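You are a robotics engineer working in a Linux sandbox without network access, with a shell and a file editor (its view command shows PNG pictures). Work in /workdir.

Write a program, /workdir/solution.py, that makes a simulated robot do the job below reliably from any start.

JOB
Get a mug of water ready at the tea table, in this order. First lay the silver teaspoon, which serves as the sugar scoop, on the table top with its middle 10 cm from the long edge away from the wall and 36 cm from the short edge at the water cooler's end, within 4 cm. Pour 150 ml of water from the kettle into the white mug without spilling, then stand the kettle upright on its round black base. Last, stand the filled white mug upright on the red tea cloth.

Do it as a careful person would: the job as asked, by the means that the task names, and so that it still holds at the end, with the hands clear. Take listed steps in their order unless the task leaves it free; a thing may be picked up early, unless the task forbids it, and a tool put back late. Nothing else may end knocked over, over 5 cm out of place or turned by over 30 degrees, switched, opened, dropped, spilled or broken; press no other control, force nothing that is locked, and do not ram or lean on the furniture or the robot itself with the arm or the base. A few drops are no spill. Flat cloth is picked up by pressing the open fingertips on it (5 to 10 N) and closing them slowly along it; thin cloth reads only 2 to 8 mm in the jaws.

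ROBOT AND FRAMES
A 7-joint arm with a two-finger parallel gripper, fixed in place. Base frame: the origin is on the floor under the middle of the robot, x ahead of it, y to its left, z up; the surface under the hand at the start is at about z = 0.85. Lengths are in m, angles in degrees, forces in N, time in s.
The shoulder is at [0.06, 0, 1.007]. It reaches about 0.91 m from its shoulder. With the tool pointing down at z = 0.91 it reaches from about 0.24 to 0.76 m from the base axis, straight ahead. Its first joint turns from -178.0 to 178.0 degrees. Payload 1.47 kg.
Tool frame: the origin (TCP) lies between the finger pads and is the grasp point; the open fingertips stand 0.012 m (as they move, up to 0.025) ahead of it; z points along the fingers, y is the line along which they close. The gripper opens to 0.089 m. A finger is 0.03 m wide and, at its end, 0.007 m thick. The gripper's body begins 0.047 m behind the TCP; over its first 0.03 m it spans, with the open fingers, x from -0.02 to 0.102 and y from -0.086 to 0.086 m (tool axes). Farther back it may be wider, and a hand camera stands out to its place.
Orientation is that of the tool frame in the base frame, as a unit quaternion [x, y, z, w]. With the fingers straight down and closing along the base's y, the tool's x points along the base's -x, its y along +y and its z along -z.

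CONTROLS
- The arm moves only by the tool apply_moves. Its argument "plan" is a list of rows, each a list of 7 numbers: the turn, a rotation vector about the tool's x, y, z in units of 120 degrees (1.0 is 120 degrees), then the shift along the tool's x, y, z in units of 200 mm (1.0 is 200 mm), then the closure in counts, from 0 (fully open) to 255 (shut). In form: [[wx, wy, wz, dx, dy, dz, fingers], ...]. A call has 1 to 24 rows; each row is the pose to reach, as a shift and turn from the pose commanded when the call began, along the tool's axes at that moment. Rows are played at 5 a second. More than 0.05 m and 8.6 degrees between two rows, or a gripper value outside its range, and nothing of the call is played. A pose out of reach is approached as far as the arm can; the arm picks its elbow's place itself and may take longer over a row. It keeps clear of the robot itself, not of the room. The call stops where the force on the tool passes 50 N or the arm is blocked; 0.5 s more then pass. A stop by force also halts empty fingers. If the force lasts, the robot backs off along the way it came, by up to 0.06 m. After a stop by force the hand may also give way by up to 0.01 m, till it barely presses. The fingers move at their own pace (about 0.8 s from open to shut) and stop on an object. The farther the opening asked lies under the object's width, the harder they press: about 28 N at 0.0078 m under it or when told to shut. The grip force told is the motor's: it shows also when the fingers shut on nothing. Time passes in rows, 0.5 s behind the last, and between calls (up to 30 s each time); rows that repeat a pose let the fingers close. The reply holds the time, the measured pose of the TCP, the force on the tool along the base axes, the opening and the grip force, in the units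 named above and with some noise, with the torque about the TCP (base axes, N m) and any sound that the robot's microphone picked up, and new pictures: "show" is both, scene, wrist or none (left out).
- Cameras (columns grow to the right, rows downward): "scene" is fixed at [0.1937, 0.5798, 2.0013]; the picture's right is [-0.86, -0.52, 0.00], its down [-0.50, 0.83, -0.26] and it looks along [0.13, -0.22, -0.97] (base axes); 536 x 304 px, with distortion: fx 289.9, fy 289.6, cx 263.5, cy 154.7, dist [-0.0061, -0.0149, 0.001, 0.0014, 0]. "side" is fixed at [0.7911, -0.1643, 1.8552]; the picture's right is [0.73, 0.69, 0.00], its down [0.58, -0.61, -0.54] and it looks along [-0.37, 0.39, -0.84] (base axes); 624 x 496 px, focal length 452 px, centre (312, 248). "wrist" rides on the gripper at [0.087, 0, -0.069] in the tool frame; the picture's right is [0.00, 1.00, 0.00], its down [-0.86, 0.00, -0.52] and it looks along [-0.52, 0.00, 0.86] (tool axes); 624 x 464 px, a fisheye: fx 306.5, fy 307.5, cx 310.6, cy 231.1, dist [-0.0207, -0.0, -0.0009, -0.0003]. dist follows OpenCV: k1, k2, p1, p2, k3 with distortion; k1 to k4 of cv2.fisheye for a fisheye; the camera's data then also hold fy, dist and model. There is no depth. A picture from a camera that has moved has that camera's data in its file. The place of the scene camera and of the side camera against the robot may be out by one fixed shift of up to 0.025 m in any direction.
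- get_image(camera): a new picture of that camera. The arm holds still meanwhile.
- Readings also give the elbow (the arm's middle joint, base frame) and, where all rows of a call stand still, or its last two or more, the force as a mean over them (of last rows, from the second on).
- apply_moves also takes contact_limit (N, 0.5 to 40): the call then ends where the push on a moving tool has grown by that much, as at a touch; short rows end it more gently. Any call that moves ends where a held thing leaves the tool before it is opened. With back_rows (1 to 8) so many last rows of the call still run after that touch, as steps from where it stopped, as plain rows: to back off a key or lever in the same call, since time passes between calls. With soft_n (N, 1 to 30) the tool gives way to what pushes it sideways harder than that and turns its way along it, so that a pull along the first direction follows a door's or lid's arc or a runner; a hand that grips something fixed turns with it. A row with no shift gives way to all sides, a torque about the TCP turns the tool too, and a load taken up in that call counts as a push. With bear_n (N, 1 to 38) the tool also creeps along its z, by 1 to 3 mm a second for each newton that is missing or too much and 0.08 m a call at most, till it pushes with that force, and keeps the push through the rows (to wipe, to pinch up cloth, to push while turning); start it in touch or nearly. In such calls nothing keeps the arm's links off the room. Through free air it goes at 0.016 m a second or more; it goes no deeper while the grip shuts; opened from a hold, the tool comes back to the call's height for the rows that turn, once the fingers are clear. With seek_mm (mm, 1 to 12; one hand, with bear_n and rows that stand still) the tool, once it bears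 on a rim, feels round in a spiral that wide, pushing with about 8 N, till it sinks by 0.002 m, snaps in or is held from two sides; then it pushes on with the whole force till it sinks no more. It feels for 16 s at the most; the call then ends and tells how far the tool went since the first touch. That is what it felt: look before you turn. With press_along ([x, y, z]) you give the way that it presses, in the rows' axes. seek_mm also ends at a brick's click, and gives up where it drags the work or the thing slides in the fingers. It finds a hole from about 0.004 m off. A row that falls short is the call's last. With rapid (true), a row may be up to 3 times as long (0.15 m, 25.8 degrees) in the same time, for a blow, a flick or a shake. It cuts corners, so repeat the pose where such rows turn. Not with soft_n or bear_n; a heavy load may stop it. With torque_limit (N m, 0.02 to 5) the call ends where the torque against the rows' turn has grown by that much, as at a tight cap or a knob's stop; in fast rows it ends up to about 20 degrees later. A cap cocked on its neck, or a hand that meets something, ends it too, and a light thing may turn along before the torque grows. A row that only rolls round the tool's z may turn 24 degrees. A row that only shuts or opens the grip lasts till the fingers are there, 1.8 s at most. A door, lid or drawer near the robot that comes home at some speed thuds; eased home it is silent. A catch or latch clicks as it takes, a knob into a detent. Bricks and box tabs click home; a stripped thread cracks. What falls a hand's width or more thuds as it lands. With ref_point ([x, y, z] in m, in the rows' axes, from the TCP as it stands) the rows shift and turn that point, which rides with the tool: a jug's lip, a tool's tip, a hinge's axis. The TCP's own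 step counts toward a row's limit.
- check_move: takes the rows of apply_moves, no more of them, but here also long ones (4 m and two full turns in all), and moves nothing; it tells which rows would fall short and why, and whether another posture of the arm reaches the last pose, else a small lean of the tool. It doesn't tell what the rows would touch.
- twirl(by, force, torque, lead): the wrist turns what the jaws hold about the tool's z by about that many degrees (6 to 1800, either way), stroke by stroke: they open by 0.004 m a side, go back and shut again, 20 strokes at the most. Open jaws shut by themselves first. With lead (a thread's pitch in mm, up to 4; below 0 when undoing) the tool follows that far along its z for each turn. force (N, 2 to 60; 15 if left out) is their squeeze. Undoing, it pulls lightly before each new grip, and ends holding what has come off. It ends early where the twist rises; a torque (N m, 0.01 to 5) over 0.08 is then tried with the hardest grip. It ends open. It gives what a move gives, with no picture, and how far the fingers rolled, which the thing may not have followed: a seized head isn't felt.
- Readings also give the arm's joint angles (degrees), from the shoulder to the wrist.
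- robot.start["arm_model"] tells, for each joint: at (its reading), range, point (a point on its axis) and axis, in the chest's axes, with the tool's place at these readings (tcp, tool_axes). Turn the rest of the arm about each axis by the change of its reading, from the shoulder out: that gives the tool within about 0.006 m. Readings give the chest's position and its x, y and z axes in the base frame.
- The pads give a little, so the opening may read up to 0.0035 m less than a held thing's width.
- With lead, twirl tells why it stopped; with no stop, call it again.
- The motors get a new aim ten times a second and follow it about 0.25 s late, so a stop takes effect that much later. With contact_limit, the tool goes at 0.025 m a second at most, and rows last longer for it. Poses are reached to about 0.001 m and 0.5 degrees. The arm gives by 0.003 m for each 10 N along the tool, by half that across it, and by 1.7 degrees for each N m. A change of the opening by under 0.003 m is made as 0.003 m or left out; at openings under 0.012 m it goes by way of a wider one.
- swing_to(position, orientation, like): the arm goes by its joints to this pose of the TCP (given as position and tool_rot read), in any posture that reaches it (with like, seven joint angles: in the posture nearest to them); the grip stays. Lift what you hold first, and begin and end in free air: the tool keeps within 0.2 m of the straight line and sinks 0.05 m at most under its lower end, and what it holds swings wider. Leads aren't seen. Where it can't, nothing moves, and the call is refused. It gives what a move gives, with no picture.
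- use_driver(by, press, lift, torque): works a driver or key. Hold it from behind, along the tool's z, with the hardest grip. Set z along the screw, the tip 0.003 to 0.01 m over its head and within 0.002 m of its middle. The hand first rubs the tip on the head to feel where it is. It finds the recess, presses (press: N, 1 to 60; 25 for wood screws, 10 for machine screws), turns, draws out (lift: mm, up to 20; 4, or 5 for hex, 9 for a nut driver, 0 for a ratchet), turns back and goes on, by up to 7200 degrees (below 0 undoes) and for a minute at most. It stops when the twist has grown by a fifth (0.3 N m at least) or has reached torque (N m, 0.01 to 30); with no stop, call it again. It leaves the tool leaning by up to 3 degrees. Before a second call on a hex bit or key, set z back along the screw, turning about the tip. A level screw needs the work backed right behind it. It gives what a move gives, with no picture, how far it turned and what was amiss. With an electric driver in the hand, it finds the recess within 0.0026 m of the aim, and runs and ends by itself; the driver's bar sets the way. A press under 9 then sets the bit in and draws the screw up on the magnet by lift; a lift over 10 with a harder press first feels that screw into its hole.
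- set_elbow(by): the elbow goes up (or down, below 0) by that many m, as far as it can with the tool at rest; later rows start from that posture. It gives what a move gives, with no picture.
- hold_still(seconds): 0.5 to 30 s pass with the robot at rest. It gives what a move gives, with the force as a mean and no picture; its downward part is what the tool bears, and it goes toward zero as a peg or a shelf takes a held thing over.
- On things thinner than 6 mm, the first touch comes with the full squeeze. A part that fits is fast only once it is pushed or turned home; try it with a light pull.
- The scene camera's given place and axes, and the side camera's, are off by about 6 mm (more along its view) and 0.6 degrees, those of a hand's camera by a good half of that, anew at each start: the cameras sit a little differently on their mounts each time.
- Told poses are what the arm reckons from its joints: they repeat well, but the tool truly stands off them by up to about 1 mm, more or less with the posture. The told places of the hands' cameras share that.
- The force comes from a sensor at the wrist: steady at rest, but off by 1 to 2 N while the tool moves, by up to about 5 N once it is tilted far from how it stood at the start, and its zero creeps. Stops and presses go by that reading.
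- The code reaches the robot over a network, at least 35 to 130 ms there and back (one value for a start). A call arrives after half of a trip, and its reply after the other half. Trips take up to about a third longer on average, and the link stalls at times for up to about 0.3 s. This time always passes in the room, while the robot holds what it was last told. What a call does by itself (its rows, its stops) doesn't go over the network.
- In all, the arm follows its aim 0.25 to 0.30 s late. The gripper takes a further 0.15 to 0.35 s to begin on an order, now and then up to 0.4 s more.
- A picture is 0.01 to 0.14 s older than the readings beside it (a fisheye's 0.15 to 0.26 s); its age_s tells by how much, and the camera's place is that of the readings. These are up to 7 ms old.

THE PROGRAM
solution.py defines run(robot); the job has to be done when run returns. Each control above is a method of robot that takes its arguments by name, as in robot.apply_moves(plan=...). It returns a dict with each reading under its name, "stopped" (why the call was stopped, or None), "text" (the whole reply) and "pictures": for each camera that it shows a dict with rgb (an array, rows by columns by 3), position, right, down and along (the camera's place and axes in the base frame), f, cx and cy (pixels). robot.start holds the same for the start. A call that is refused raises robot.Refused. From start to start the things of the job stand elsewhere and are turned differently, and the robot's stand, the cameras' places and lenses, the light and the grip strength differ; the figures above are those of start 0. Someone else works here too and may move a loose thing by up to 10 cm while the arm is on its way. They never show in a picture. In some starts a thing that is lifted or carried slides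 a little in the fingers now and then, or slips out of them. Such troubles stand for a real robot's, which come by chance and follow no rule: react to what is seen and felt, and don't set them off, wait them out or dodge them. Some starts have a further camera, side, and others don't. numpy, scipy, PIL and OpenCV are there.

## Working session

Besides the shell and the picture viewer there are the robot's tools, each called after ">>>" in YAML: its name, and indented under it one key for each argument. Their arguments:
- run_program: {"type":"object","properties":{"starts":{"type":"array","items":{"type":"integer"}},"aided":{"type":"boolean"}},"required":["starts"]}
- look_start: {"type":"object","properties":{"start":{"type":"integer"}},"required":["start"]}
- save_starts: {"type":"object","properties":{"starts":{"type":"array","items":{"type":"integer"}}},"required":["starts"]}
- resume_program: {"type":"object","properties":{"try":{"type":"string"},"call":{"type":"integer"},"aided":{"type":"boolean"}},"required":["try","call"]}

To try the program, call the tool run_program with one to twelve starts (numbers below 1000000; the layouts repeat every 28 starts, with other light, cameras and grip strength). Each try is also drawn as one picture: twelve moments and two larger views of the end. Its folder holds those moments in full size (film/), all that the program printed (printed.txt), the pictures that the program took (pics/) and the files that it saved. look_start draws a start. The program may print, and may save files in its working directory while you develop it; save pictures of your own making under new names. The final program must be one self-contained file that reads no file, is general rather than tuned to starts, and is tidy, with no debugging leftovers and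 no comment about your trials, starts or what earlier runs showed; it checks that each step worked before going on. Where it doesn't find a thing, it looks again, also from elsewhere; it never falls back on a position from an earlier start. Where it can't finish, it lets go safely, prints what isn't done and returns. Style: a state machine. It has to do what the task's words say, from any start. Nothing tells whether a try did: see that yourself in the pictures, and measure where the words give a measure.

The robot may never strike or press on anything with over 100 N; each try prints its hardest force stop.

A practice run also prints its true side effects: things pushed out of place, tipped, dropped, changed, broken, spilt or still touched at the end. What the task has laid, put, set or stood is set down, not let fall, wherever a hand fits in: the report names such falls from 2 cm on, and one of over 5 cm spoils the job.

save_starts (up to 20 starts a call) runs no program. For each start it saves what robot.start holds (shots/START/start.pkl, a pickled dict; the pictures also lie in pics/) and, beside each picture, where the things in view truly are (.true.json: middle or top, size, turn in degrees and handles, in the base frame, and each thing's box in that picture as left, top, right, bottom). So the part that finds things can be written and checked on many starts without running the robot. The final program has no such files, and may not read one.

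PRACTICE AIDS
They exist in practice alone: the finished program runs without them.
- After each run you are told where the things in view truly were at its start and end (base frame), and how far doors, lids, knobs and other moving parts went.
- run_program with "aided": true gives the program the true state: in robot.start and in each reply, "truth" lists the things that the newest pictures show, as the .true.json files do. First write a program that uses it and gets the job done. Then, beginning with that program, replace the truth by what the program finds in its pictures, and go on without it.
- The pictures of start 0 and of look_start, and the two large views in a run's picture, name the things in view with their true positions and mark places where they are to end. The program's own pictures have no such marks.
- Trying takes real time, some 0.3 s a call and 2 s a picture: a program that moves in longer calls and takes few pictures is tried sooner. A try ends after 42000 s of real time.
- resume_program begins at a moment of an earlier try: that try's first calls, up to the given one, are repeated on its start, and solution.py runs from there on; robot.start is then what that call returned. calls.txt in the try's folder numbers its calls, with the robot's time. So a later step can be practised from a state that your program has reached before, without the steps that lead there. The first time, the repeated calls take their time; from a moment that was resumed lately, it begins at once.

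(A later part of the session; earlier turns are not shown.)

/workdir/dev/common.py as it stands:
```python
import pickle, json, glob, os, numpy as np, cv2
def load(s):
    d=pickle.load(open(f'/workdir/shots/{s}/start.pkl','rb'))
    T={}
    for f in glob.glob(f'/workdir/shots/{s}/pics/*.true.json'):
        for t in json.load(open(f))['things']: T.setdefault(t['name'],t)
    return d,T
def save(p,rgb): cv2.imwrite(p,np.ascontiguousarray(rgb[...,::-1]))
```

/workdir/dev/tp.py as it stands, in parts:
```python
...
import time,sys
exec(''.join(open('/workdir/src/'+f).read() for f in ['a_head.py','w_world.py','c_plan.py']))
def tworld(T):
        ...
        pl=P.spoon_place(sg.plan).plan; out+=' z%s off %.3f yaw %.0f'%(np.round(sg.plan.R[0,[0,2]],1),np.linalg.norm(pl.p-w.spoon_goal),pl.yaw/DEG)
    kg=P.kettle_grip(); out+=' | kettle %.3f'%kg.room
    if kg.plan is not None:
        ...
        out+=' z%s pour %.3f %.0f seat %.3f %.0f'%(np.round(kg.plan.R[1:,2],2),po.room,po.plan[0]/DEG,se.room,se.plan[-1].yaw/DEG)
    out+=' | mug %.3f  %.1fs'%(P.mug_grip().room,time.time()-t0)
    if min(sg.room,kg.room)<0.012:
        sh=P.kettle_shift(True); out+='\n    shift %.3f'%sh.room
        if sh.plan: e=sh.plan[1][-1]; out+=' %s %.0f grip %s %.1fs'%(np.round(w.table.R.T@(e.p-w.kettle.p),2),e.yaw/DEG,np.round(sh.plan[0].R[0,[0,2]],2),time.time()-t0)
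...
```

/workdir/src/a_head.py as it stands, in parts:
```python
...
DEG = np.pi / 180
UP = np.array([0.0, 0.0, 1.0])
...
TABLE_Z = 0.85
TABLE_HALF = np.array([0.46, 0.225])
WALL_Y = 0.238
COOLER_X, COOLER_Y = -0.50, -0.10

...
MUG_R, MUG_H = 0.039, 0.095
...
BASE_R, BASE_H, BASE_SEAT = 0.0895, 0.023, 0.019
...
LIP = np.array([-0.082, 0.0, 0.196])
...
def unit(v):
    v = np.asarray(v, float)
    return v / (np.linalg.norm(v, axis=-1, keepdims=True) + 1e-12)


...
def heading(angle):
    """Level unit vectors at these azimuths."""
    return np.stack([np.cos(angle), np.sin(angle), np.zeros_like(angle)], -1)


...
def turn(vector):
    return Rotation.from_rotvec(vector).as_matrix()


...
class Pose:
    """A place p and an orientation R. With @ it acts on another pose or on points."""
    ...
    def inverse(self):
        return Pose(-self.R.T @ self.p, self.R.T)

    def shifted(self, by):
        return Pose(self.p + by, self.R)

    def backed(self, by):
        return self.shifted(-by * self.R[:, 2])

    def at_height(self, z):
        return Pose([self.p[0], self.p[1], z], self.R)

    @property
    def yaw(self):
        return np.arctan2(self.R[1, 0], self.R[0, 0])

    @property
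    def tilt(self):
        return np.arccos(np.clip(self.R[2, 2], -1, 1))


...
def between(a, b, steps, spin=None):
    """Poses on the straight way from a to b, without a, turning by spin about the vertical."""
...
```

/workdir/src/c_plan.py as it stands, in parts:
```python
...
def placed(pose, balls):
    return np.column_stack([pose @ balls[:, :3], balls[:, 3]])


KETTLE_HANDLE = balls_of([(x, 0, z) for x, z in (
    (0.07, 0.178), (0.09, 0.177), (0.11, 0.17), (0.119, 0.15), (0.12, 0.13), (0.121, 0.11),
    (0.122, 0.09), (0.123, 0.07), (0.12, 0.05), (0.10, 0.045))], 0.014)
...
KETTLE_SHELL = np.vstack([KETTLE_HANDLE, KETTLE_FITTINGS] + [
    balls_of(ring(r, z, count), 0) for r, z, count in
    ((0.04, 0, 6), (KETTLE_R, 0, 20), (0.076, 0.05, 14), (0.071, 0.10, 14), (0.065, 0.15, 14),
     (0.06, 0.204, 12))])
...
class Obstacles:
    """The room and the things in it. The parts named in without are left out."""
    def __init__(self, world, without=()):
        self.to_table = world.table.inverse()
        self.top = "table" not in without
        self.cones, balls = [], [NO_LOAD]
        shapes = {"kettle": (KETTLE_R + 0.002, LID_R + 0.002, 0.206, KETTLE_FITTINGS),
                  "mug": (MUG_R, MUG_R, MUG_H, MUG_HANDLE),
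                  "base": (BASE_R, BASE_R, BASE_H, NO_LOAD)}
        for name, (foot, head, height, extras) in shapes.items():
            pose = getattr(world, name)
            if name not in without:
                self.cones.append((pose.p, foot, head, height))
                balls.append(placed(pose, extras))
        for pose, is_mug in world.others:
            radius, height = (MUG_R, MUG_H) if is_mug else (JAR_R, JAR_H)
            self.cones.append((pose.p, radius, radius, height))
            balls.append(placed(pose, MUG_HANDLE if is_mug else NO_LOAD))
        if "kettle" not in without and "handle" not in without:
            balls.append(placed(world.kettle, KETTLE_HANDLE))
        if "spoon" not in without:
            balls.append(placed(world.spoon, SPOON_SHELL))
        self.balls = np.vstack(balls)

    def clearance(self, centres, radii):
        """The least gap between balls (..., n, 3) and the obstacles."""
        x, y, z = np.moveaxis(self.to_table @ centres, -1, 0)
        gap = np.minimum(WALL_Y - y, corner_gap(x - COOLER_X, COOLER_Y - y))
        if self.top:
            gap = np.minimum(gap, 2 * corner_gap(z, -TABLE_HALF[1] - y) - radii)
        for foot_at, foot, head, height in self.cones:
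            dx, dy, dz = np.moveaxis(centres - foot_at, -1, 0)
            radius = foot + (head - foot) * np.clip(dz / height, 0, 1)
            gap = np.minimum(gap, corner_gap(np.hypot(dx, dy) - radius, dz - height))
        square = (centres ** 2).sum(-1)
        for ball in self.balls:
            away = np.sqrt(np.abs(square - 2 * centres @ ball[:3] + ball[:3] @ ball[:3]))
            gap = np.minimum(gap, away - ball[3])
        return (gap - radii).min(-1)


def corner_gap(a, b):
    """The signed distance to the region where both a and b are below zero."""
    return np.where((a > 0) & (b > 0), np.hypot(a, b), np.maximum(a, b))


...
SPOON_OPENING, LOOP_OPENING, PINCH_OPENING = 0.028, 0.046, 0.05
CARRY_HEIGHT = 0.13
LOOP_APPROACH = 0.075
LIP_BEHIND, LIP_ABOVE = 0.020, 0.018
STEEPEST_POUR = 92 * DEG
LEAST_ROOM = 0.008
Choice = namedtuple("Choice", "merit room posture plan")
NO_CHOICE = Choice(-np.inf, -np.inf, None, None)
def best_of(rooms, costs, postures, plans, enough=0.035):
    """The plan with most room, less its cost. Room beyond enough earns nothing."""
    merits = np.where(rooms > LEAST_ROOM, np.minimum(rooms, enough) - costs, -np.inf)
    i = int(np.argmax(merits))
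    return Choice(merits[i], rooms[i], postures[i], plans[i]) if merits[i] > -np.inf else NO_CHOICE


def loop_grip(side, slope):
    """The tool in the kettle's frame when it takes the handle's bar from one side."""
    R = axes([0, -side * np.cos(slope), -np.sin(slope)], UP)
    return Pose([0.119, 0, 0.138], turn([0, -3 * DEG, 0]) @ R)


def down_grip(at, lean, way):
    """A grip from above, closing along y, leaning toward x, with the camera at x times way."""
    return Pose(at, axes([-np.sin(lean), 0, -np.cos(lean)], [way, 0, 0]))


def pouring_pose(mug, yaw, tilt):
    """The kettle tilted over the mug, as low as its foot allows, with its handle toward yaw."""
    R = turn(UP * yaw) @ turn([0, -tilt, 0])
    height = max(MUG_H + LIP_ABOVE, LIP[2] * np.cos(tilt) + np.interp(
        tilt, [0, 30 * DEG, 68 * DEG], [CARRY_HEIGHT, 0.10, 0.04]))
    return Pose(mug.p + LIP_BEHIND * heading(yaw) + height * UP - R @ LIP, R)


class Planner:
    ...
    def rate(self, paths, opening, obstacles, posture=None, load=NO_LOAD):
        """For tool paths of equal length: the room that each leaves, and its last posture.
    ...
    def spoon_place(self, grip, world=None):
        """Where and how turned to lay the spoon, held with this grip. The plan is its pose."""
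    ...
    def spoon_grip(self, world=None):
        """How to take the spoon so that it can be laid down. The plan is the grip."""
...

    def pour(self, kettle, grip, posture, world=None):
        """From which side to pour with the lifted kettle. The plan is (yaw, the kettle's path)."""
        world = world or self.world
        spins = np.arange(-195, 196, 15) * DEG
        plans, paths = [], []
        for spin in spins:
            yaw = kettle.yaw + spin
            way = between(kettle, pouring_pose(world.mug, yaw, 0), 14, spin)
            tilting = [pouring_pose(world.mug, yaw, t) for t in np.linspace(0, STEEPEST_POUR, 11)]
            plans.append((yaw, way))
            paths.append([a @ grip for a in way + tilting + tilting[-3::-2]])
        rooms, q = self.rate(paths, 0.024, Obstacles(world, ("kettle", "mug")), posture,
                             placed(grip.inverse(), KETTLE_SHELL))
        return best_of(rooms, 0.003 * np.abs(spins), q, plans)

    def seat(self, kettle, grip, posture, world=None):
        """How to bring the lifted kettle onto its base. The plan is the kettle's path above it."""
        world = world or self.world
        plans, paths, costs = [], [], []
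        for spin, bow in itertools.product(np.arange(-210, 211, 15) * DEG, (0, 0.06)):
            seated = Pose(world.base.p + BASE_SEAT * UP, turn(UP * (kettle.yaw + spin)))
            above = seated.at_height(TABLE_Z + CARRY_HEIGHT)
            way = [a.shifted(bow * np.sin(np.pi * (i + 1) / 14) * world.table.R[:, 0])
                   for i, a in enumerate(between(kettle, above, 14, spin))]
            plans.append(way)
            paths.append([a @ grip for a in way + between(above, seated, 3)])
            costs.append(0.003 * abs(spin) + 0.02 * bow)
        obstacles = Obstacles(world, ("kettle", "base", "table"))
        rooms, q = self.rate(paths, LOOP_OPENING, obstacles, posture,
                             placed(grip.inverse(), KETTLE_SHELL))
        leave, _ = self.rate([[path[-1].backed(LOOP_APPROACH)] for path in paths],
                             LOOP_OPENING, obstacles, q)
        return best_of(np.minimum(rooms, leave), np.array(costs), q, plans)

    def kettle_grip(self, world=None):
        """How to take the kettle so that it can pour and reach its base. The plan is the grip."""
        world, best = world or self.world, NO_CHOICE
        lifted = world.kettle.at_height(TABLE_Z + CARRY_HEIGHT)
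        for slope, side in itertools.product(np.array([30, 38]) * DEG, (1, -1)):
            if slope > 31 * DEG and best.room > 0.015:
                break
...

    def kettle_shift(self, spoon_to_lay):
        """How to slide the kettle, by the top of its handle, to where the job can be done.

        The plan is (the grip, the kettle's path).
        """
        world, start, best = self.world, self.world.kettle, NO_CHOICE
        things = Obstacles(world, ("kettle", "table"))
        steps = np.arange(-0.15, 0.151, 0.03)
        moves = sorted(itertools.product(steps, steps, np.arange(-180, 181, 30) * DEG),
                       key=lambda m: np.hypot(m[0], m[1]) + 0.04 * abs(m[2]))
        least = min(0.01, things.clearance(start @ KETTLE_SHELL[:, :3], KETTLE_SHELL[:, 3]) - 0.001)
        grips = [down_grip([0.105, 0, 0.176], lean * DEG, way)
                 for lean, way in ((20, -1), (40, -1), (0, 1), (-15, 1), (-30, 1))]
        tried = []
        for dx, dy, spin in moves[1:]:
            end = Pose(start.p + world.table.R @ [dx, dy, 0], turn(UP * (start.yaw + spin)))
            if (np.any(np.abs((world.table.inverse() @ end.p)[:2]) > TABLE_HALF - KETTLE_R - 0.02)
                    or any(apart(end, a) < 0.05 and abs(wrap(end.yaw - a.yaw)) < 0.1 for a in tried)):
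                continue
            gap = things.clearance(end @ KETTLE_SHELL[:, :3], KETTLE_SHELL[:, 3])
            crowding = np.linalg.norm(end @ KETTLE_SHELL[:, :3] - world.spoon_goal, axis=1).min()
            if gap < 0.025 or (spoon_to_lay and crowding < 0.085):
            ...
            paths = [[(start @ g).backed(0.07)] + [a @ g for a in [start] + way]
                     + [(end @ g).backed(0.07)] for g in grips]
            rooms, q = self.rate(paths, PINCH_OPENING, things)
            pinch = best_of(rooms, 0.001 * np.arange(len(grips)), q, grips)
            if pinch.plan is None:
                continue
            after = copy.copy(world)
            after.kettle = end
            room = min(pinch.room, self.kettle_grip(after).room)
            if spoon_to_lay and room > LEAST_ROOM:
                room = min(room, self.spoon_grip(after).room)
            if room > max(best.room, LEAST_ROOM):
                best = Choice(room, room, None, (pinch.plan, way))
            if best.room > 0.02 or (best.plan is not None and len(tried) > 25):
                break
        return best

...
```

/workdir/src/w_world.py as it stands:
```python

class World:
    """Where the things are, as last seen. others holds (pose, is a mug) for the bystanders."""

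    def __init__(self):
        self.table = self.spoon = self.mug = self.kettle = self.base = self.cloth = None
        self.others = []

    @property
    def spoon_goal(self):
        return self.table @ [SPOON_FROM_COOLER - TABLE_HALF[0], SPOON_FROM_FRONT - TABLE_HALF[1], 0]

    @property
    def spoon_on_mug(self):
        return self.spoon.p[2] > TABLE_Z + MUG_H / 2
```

View /workdir/dev/sheet.png

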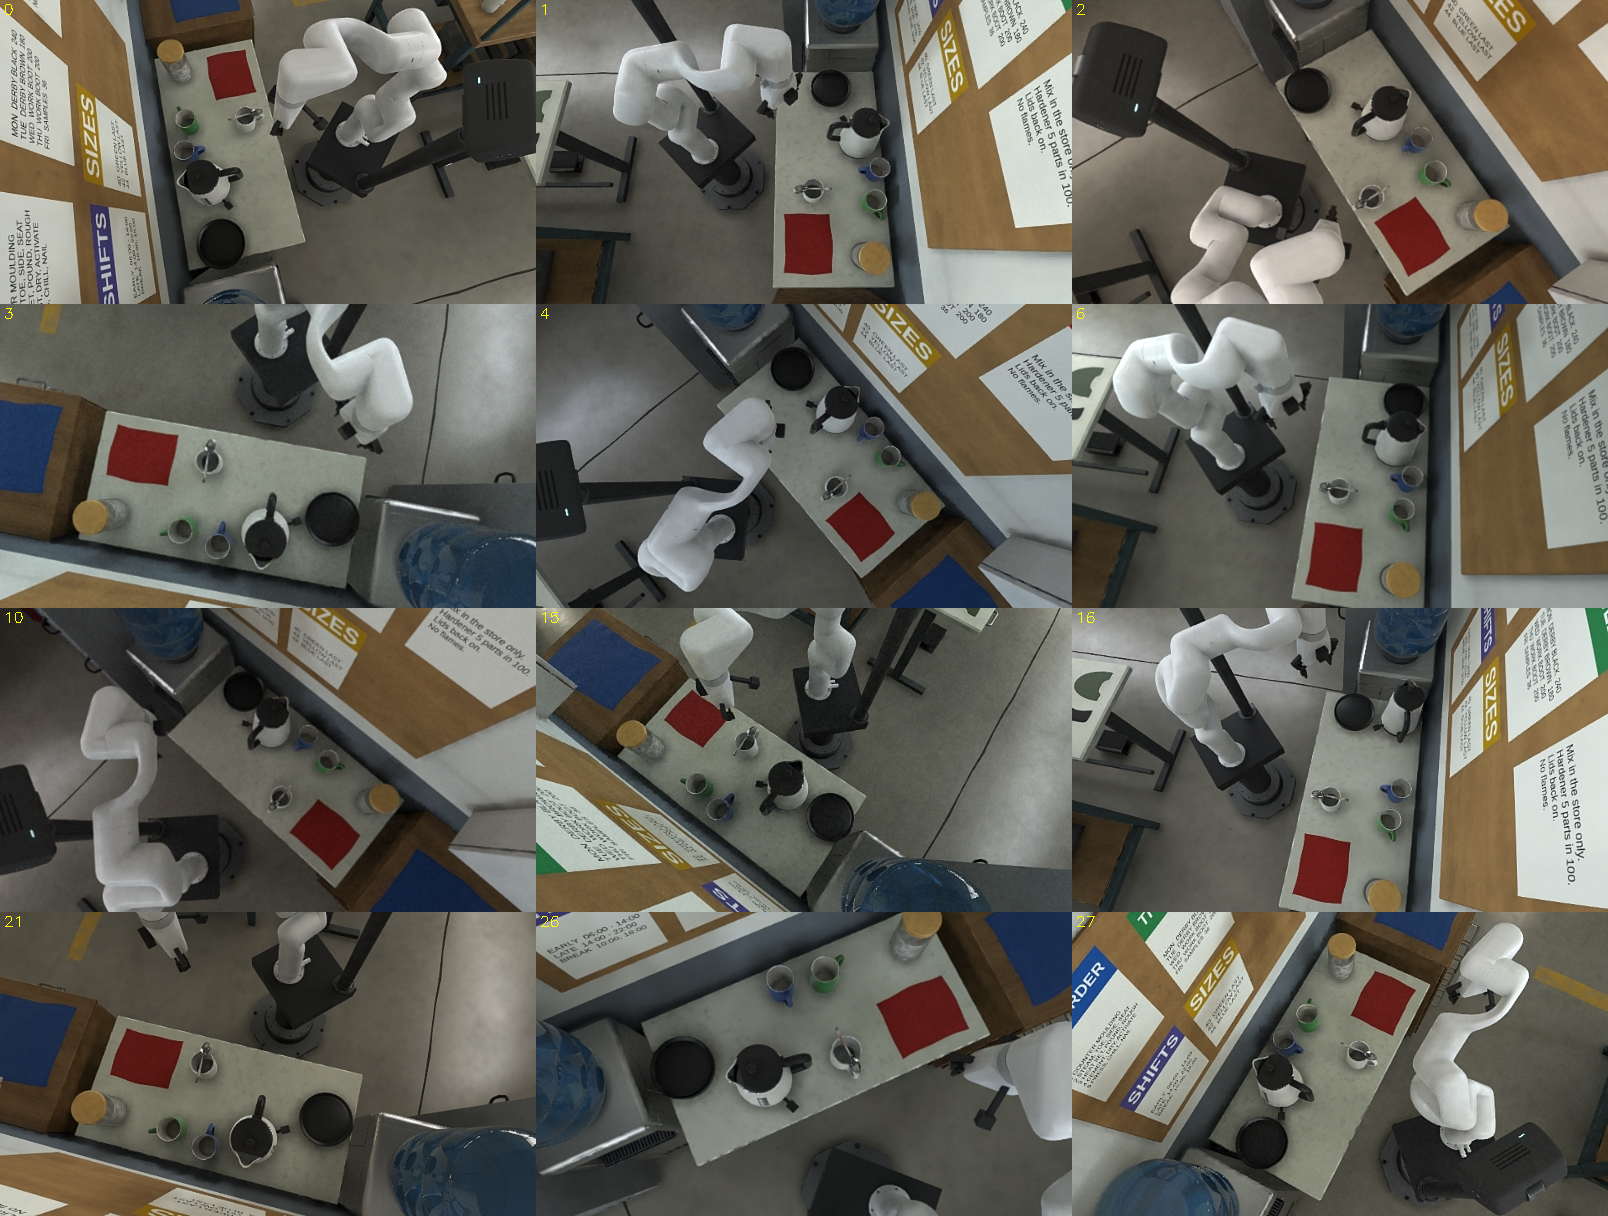

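```bash
cd /workdir/src; python3 - <<'EOF'
import re
s=open('a_head.py').read()
s=s.replace("WALL_Y = 0.238\n","WALL_Y, BOARD_Y, BOARD_Z = 0.244, 0.230, 0.27\n")
open('a_head.py','w').write(s)

s=open('c_plan.py').read()
s=s.replace('''            pose = getattr(world, name)
            if name not in without:
''','''            pose = getattr(world, name)
            if pose is not None and name not in without:
''')
s=s.replace('''        if "kettle" not in without and "handle" not in without:
            balls.append(placed(world.kettle, KETTLE_HANDLE))
        if "spoon" not in without:
''','''        if world.kettle is not None and "kettle" not in without:
            balls.append(placed(world.kettle, KETTLE_HANDLE))
        if world.spoon is not None and "spoon" not in without:
''')
s=s.replace('''        self.top = "table" not in without
''','''        self.top = "table" not in without
        self.wall = WALL_Y
        if world.base is not None:
            self.wall = max(WALL_Y, (self.to_table @ world.base.p)[1] + BASE_R)
''')
s=s.replace('''        gap = np.minimum(WALL_Y - y, corner_gap(x - COOLER_X, COOLER_Y - y))
''','''        gap = np.min([self.wall - y, corner_gap(BOARD_Y - y, BOARD_Z - z),
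                      corner_gap(x - COOLER_X, COOLER_Y - y)], 0)
''')
s=s.replace('''CARRY_HEIGHT = 0.13
''','''LOW_CARRY, HIGH_CARRY = 0.04, 0.13
''')
s=s.replace('''def pouring_pose(mug, yaw, tilt):
    """The kettle tilted over the mug, as low as its foot allows, with its handle toward yaw."""
    R = turn(UP * yaw) @ turn([0, -tilt, 0])
    height = max(MUG_H + LIP_ABOVE, LIP[2] * np.cos(tilt) + np.interp(
        tilt, [0, 30 * DEG, 68 * DEG], [CARRY_HEIGHT, 0.10, 0.04]))
    return Pose(mug.p + LIP_BEHIND * heading(yaw) + height * UP - R @ LIP, R)
''','''class Pouring(namedtuple("Pouring", "mug yaw carry")):
    """A way to pour: with the kettle's handle toward yaw and its foot at first carry high."""

    def pose(self, tilt):
        """The kettle at this tilt, with its lip as low over the mug as its foot allows."""
        R = turn(UP * self.yaw) @ turn([0, -tilt, 0])
        foot = np.interp(tilt, [20 * DEG, 65 * DEG], [self.carry, 0.03])
        height = max(MUG_H + LIP_ABOVE, LIP[2] * np.cos(tilt) + foot)
        behind = np.interp(tilt, [0, 40 * DEG], [0.075, LIP_BEHIND])
        return Pose(self.mug.p + behind * heading(self.yaw) + height * UP - R @ LIP, R)

    def path(self, first, last, steps=10):
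        return [self.pose(tilt) for tilt in np.linspace(first, last, steps + 1)]


def carrying(start, end, spin, height, bow):
    """An upright thing's way at this height from above start to above end, bowed sideways."""
    first, last = start.at_height(TABLE_Z + height), end.at_height(TABLE_Z + height)
    aside = np.cross(UP, unit(last.p - first.p))
    return [first] + [a.shifted(bow * np.sin(np.pi * (i + 1) / 14) * aside)
                      for i, a in enumerate(between(first, last, 14, spin))]
''')
a=s.index('    def pour(self, kettle'); b=s.index('    def kettle_shift')
s=s[:a]+'''    def pour(self, kettle, grip, posture, world=None):
        """From which side to pour with the kettle. The plan is (a Pouring, the kettle's way)."""
        world = world or self.world
        plans, paths, costs = [], [], []
        for spin, height in itertools.product(np.arange(-195, 196, 15) * DEG,
                                              (LOW_CARRY, HIGH_CARRY)):
            pouring = Pouring(world.mug, kettle.yaw + spin, height)
            way = carrying(kettle, pouring.pose(0), spin, height, 0)
            tilting = pouring.path(0, STEEPEST_POUR)
            plans.append((pouring, way))
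            paths.append([a @ grip for a in way + tilting + tilting[-3::-2]])
            costs.append(0.003 * abs(spin) + 0.12 * height)
        rooms, q = self.rate(paths, 0.024, Obstacles(world, ("kettle", "mug")), posture,
                             placed(grip.inverse(), KETTLE_SHELL))
        feet = np.array([[a @ KETTLE_SHELL[:, :3] for a in way] for _, way in plans])
        past_mug = Obstacles(world, ("kettle",)).clearance(feet, KETTLE_SHELL[:, 3]).min(1)
        return best_of(np.minimum(rooms, past_mug), np.array(costs), q, plans, enough=0.03)

    def seat(self, kettle, grip, posture, spot, world=None):
        """How to carry the kettle to above this spot and leave it there. The plan is its way."""
        world = world or self.world
        plans, paths, costs = [], [], []
        for spin, height, bow in itertools.product(np.arange(-210, 211, 15) * DEG,
                                                   (LOW_CARRY, HIGH_CARRY), (0, 0.05, -0.05)):
            seated = Pose(spot, turn(UP * (kettle.yaw + spin)))
            plans.append(carrying(kettle, seated, spin, height, bow))
            paths.append([a @ grip for a in plans[-1] + [seated]])
            costs.append(0.003 * abs(spin) + 0.08 * height + 0.04 * abs(bow))
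        obstacles = Obstacles(world, ("kettle", "base", "table"))
        rooms, q = self.rate(paths, LOOP_OPENING, obstacles, posture,
                             placed(grip.inverse(), KETTLE_SHELL))
        leave, _ = self.rate([[path[-1].backed(LOOP_APPROACH)] for path in paths],
                             LOOP_OPENING, obstacles, q)
        return best_of(np.minimum(rooms, leave), np.array(costs), q, plans, enough=0.03)

    def kettle_grip(self, to_pour, world=None):
        """How to take the kettle so that it can pour and reach its base. The plan is the grip."""
        world, best = world or self.world, NO_CHOICE
        for slope, side in itertools.product(np.array([30, 38]) * DEG, (1, -1)):
            if slope > 31 * DEG and best.room > 0.015:
                break
            grip = loop_grip(side, slope)
            taken = world.kettle @ grip
            path = [taken.backed(LOOP_APPROACH), taken, taken.shifted(UP * LOW_CARRY)]
            (room,), (q,) = self.rate([path], LOOP_OPENING, Obstacles(world, ("kettle",)))
            stages, kettle = [best_of(np.array([room]), 0, [q], [grip])], world.kettle
            if to_pour and stages[-1].plan is not None:
                stages.append(self.pour(kettle, grip, q, world))
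                kettle = stages[-1].plan and stages[-1].plan[1][-1]
            if stages[-1].plan is not None:
                stages.append(self.seat(kettle, grip, stages[-1].posture, world.seat, world))
            merits = [stage.merit for stage in stages]
            merit = min(merits) + np.mean(merits)
            if merit > best.merit:
                best = Choice(merit, min(stage.room for stage in stages), q, grip)
        return best

'''+s[b:]
s=s.replace('''        grips = [down_grip([0.105, 0, 0.176], lean * DEG, way)
                 for lean, way in ((20, -1), (40, -1), (0, 1), (-15, 1), (-30, 1))]
''','''        grips = [down_grip([0.098, 0, 0.187], lean * DEG, way)
                 for lean, way in ((15, -1), (3, -1), (0, 1), (-15, 1))]
''')
s=s.replace('''            room = min(pinch.room, self.kettle_grip(after).room)
            if spoon_to_lay and room > LEAST_ROOM:
                room = min(room, self.spoon_grip(after).room)
''','''            room = pinch.room
            if spoon_to_lay:
                spoon = self.spoon_grip(after)
                if spoon.plan is None:
                    continue
                room = min(room, spoon.room)
                after.spoon = self.spoon_place(spoon.plan, after).plan
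            room = min(room, self.kettle_grip(True, after).room)
''')
open('c_plan.py','w').write(s)
s=open('w_world.py').read()
s+='''
    @property
    def seat(self):
        return self.base.p + BASE_SEAT * UP
'''
open('w_world.py','w').write(s)
EOF
cd ../dev; python3 - <<'EOF'
s=open('tp.py').read()
a=s.index("    kg=P.kettle_grip()"); b=s.index("    out+=' | mug")
s=s[:a]+'''    w0=copy.copy(w); w.spoon=pl if sg.plan is not None else Pose(w.spoon_goal)
    kg=P.kettle_grip(True); out+=' | kettle %.3f'%kg.room
    if kg.plan is not None:
        po=P.pour(w.kettle,kg.plan,kg.posture); se=P.seat(po.plan[1][-1],kg.plan,po.posture,w.seat)
        out+=' z%s pour %.3f %.0f h%.2f seat %.3f %.0f h%.2f'%(np.round(kg.plan.R[1:,2],2),po.room,po.plan[0].yaw/DEG-w.table.yaw/DEG,po.plan[0].carry,se.room,se.plan[-1].yaw/DEG-w.table.yaw/DEG,se.plan[-1].p[2]-TABLE_Z)
'''+s[b:]
s=s.replace("        sh=P.kettle_shift(True)","        w.spoon=w0.spoon; sh=P.kettle_shift(True)")
open('tp.py','w').write(s)
EOF
timeout 550 python3 tp.py
```

```text
0 spoon 0.027 z[-1. -0.] off 0.000 yaw -135 | kettle 0.017 z[-0.87 -0.5 ] pour 0.035 -90 h0.13 seat 0.017 -75 h0.13 | mug 0.064  2.5s
1 spoon 0.033 z[-1. -0.] off 0.000 yaw -165 | kettle 0.028 z[ 0.87 -0.5 ] pour 0.028 -90 h0.13 seat 0.042 -45 h0.13 | mug 0.057  2.4s
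2 spoon 0.024 z[ 1.  -0.2] off 0.022 yaw -165 | kettle 0.032 z[ 0.87 -0.5 ] pour 0.034 -30 h0.13 seat 0.032 45 h0.13 | mug 0.064  3.2s
3 spoon 0.043 z[-1. -0.] off 0.000 yaw -150 | kettle 0.034 z[-0.87 -0.5 ] pour 0.035 -90 h0.13 seat 0.034 -75 h0.13 | mug 0.064  1.8s
4 spoon 0.034 z[-1. -0.] off 0.000 yaw -165 | kettle 0.027 z[ 0.87 -0.5 ] pour 0.027 -90 h0.13 seat 0.037 -30 h0.13 | mug 0.055  2.5s
5 spoon 0.035 z[-1. -0.] off 0.000 yaw -165 | kettle 0.025 z[ 0.87 -0.5 ] pour 0.025 -90 h0.13 seat 0.040 -45 h0.13 | mug 0.054  2.6s
6 spoon 0.027 z[-1. -0.] off 0.000 yaw -150 | kettle 0.027 z[-0.87 -0.5 ] pour 0.035 -105 h0.13 seat 0.027 -90 h0.13 | mug 0.064  2.5s
7 spoon 0.040 z[-1. -0.] off 0.000 yaw -150 | kettle 0.035 z[-0.87 -0.5 ] pour 0.035 -105 h0.13 seat 0.043 -75 h0.13 | mug 0.045  2.5s
8 spoon 0.025 z[ 1.  -0.2] off 0.011 yaw -75 | kettle 0.030 z[ 0.87 -0.5 ] pour 0.035 -30 h0.13 seat 0.030 30 h0.13 | mug 0.064  3.3s
9 spoon 0.027 z[ 1.  -0.2] off 0.022 yaw -165 | kettle 0.029 z[ 0.87 -0.5 ] pour 0.035 -45 h0.13 seat 0.029 -30 h0.13 | mug 0.064  3.3s
10 spoon 0.026 z[-1. -0.] off 0.000 yaw -150 | kettle 0.025 z[-0.87 -0.5 ] pour 0.034 -90 h0.13 seat 0.025 -135 h0.13 | mug 0.064  2.5s
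11 spoon 0.032 z[-1. -0.] off 0.000 yaw -150 | kettle 0.022 z[-0.87 -0.5 ] pour 0.031 -90 h0.13 seat 0.022 -90 h0.13 | mug 0.064  2.5s
12 spoon 0.030 z[-1. -0.] off 0.000 yaw -150 | kettle 0.013 z[-0.79 -0.61] pour 0.021 -195 h0.04 seat 0.013 -120 h0.04 | mug 0.064  3.9s
13 spoon 0.039 z[-1. -0.] off 0.000 yaw -135 | kettle -inf | mug 0.064  0.9s
    shift -inf
14 spoon 0.037 z[-1. -0.] off 0.000 yaw -135 | kettle 0.033 z[-0.87 -0.5 ] pour 0.035 -90 h0.13 seat 0.033 -60 h0.13 | mug 0.064  2.0s
15 spoon 0.021 z[-1.  -0.2] off 0.022 yaw -135 | kettle 0.030 z[ 0.87 -0.5 ] pour 0.035 -4 h0.13 seat 0.030 -4 h0.13 | mug 0.064  2.4s
16 spoon 0.057 z[-1. -0.] off 0.000 yaw -135 | kettle 0.035 z[ 0.87 -0.5 ] pour 0.035 -27 h0.13 seat 0.035 -27 h0.13 | mug 0.044  2.2s
17 spoon 0.040 z[-1. -0.] off 0.000 yaw -150 | kettle 0.030 z[-0.87 -0.5 ] pour 0.035 -105 h0.13 seat 0.030 -60 h0.13 | mug 0.064  2.6s
18 spoon 0.026 z[ 1.  -0.2] off 0.022 yaw -165 | kettle 0.032 z[ 0.87 -0.5 ] pour 0.035 -30 h0.13 seat 0.032 0 h0.13 | mug 0.064  3.5s
19 spoon 0.042 z[-1. -0.] off 0.000 yaw -135 | kettle 0.030 z[-0.87 -0.5 ] pour 0.035 -90 h0.13 seat 0.030 -75 h0.13 | mug 0.064  2.0s
20 spoon 0.020 z[ 1.  -0.2] off 0.011 yaw -165 | kettle 0.033 z[-0.87 -0.5 ] pour 0.035 -105 h0.13 seat 0.033 -75 h0.13 | mug 0.064  3.4s
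21 spoon 0.032 z[-1. -0.] off 0.000 yaw -165 | kettle 0.035 z[ 0.87 -0.5 ] pour 0.035 -90 h0.13 seat 0.036 -75 h0.13 | mug 0.045  2.5s
22 spoon 0.037 z[-1. -0.] off 0.000 yaw -165 | kettle 0.023 z[-0.87 -0.5 ] pour 0.023 -105 h0.13 seat 0.038 -90 h0.13 | mug 0.053  2.0s
23 spoon 0.039 z[-1. -0.] off 0.000 yaw -135 | kettle 0.031 z[-0.87 -0.5 ] pour 0.035 -90 h0.13 seat 0.031 -60 h0.13 | mug 0.064  1.9s
24 spoon 0.028 z[-1. -0.] off 0.000 yaw -165 | kettle 0.035 z[ 0.87 -0.5 ] pour 0.035 -90 h0.13 seat 0.040 -75 h0.13 | mug 0.063  2.5s
25 spoon 0.026 z[ 1.  -0.2] off 0.011 yaw -75 | kettle 0.035 z[-0.87 -0.5 ] pour 0.035 -105 h0.13 seat 0.042 -75 h0.13 | mug 0.064  3.6s
26 spoon -inf | kettle 0.026 z[ 0.87 -0.5 ] pour 0.035 -9 h0.13 seat 0.031 -24 h0.13 | mug 0.040  2.1s
    shift 0.024 [-0.    0.12  0.  ] -84 grip [-0.97 -0.26] 3.2s
27 spoon 0.037 z[-1. -0.] off 0.000 yaw -135 | kettle 0.022 z[-0.79 -0.61] pour 0.022 -195 h0.04 seat 0.040 -60 h0.13 | mug 0.064  2.7s
```

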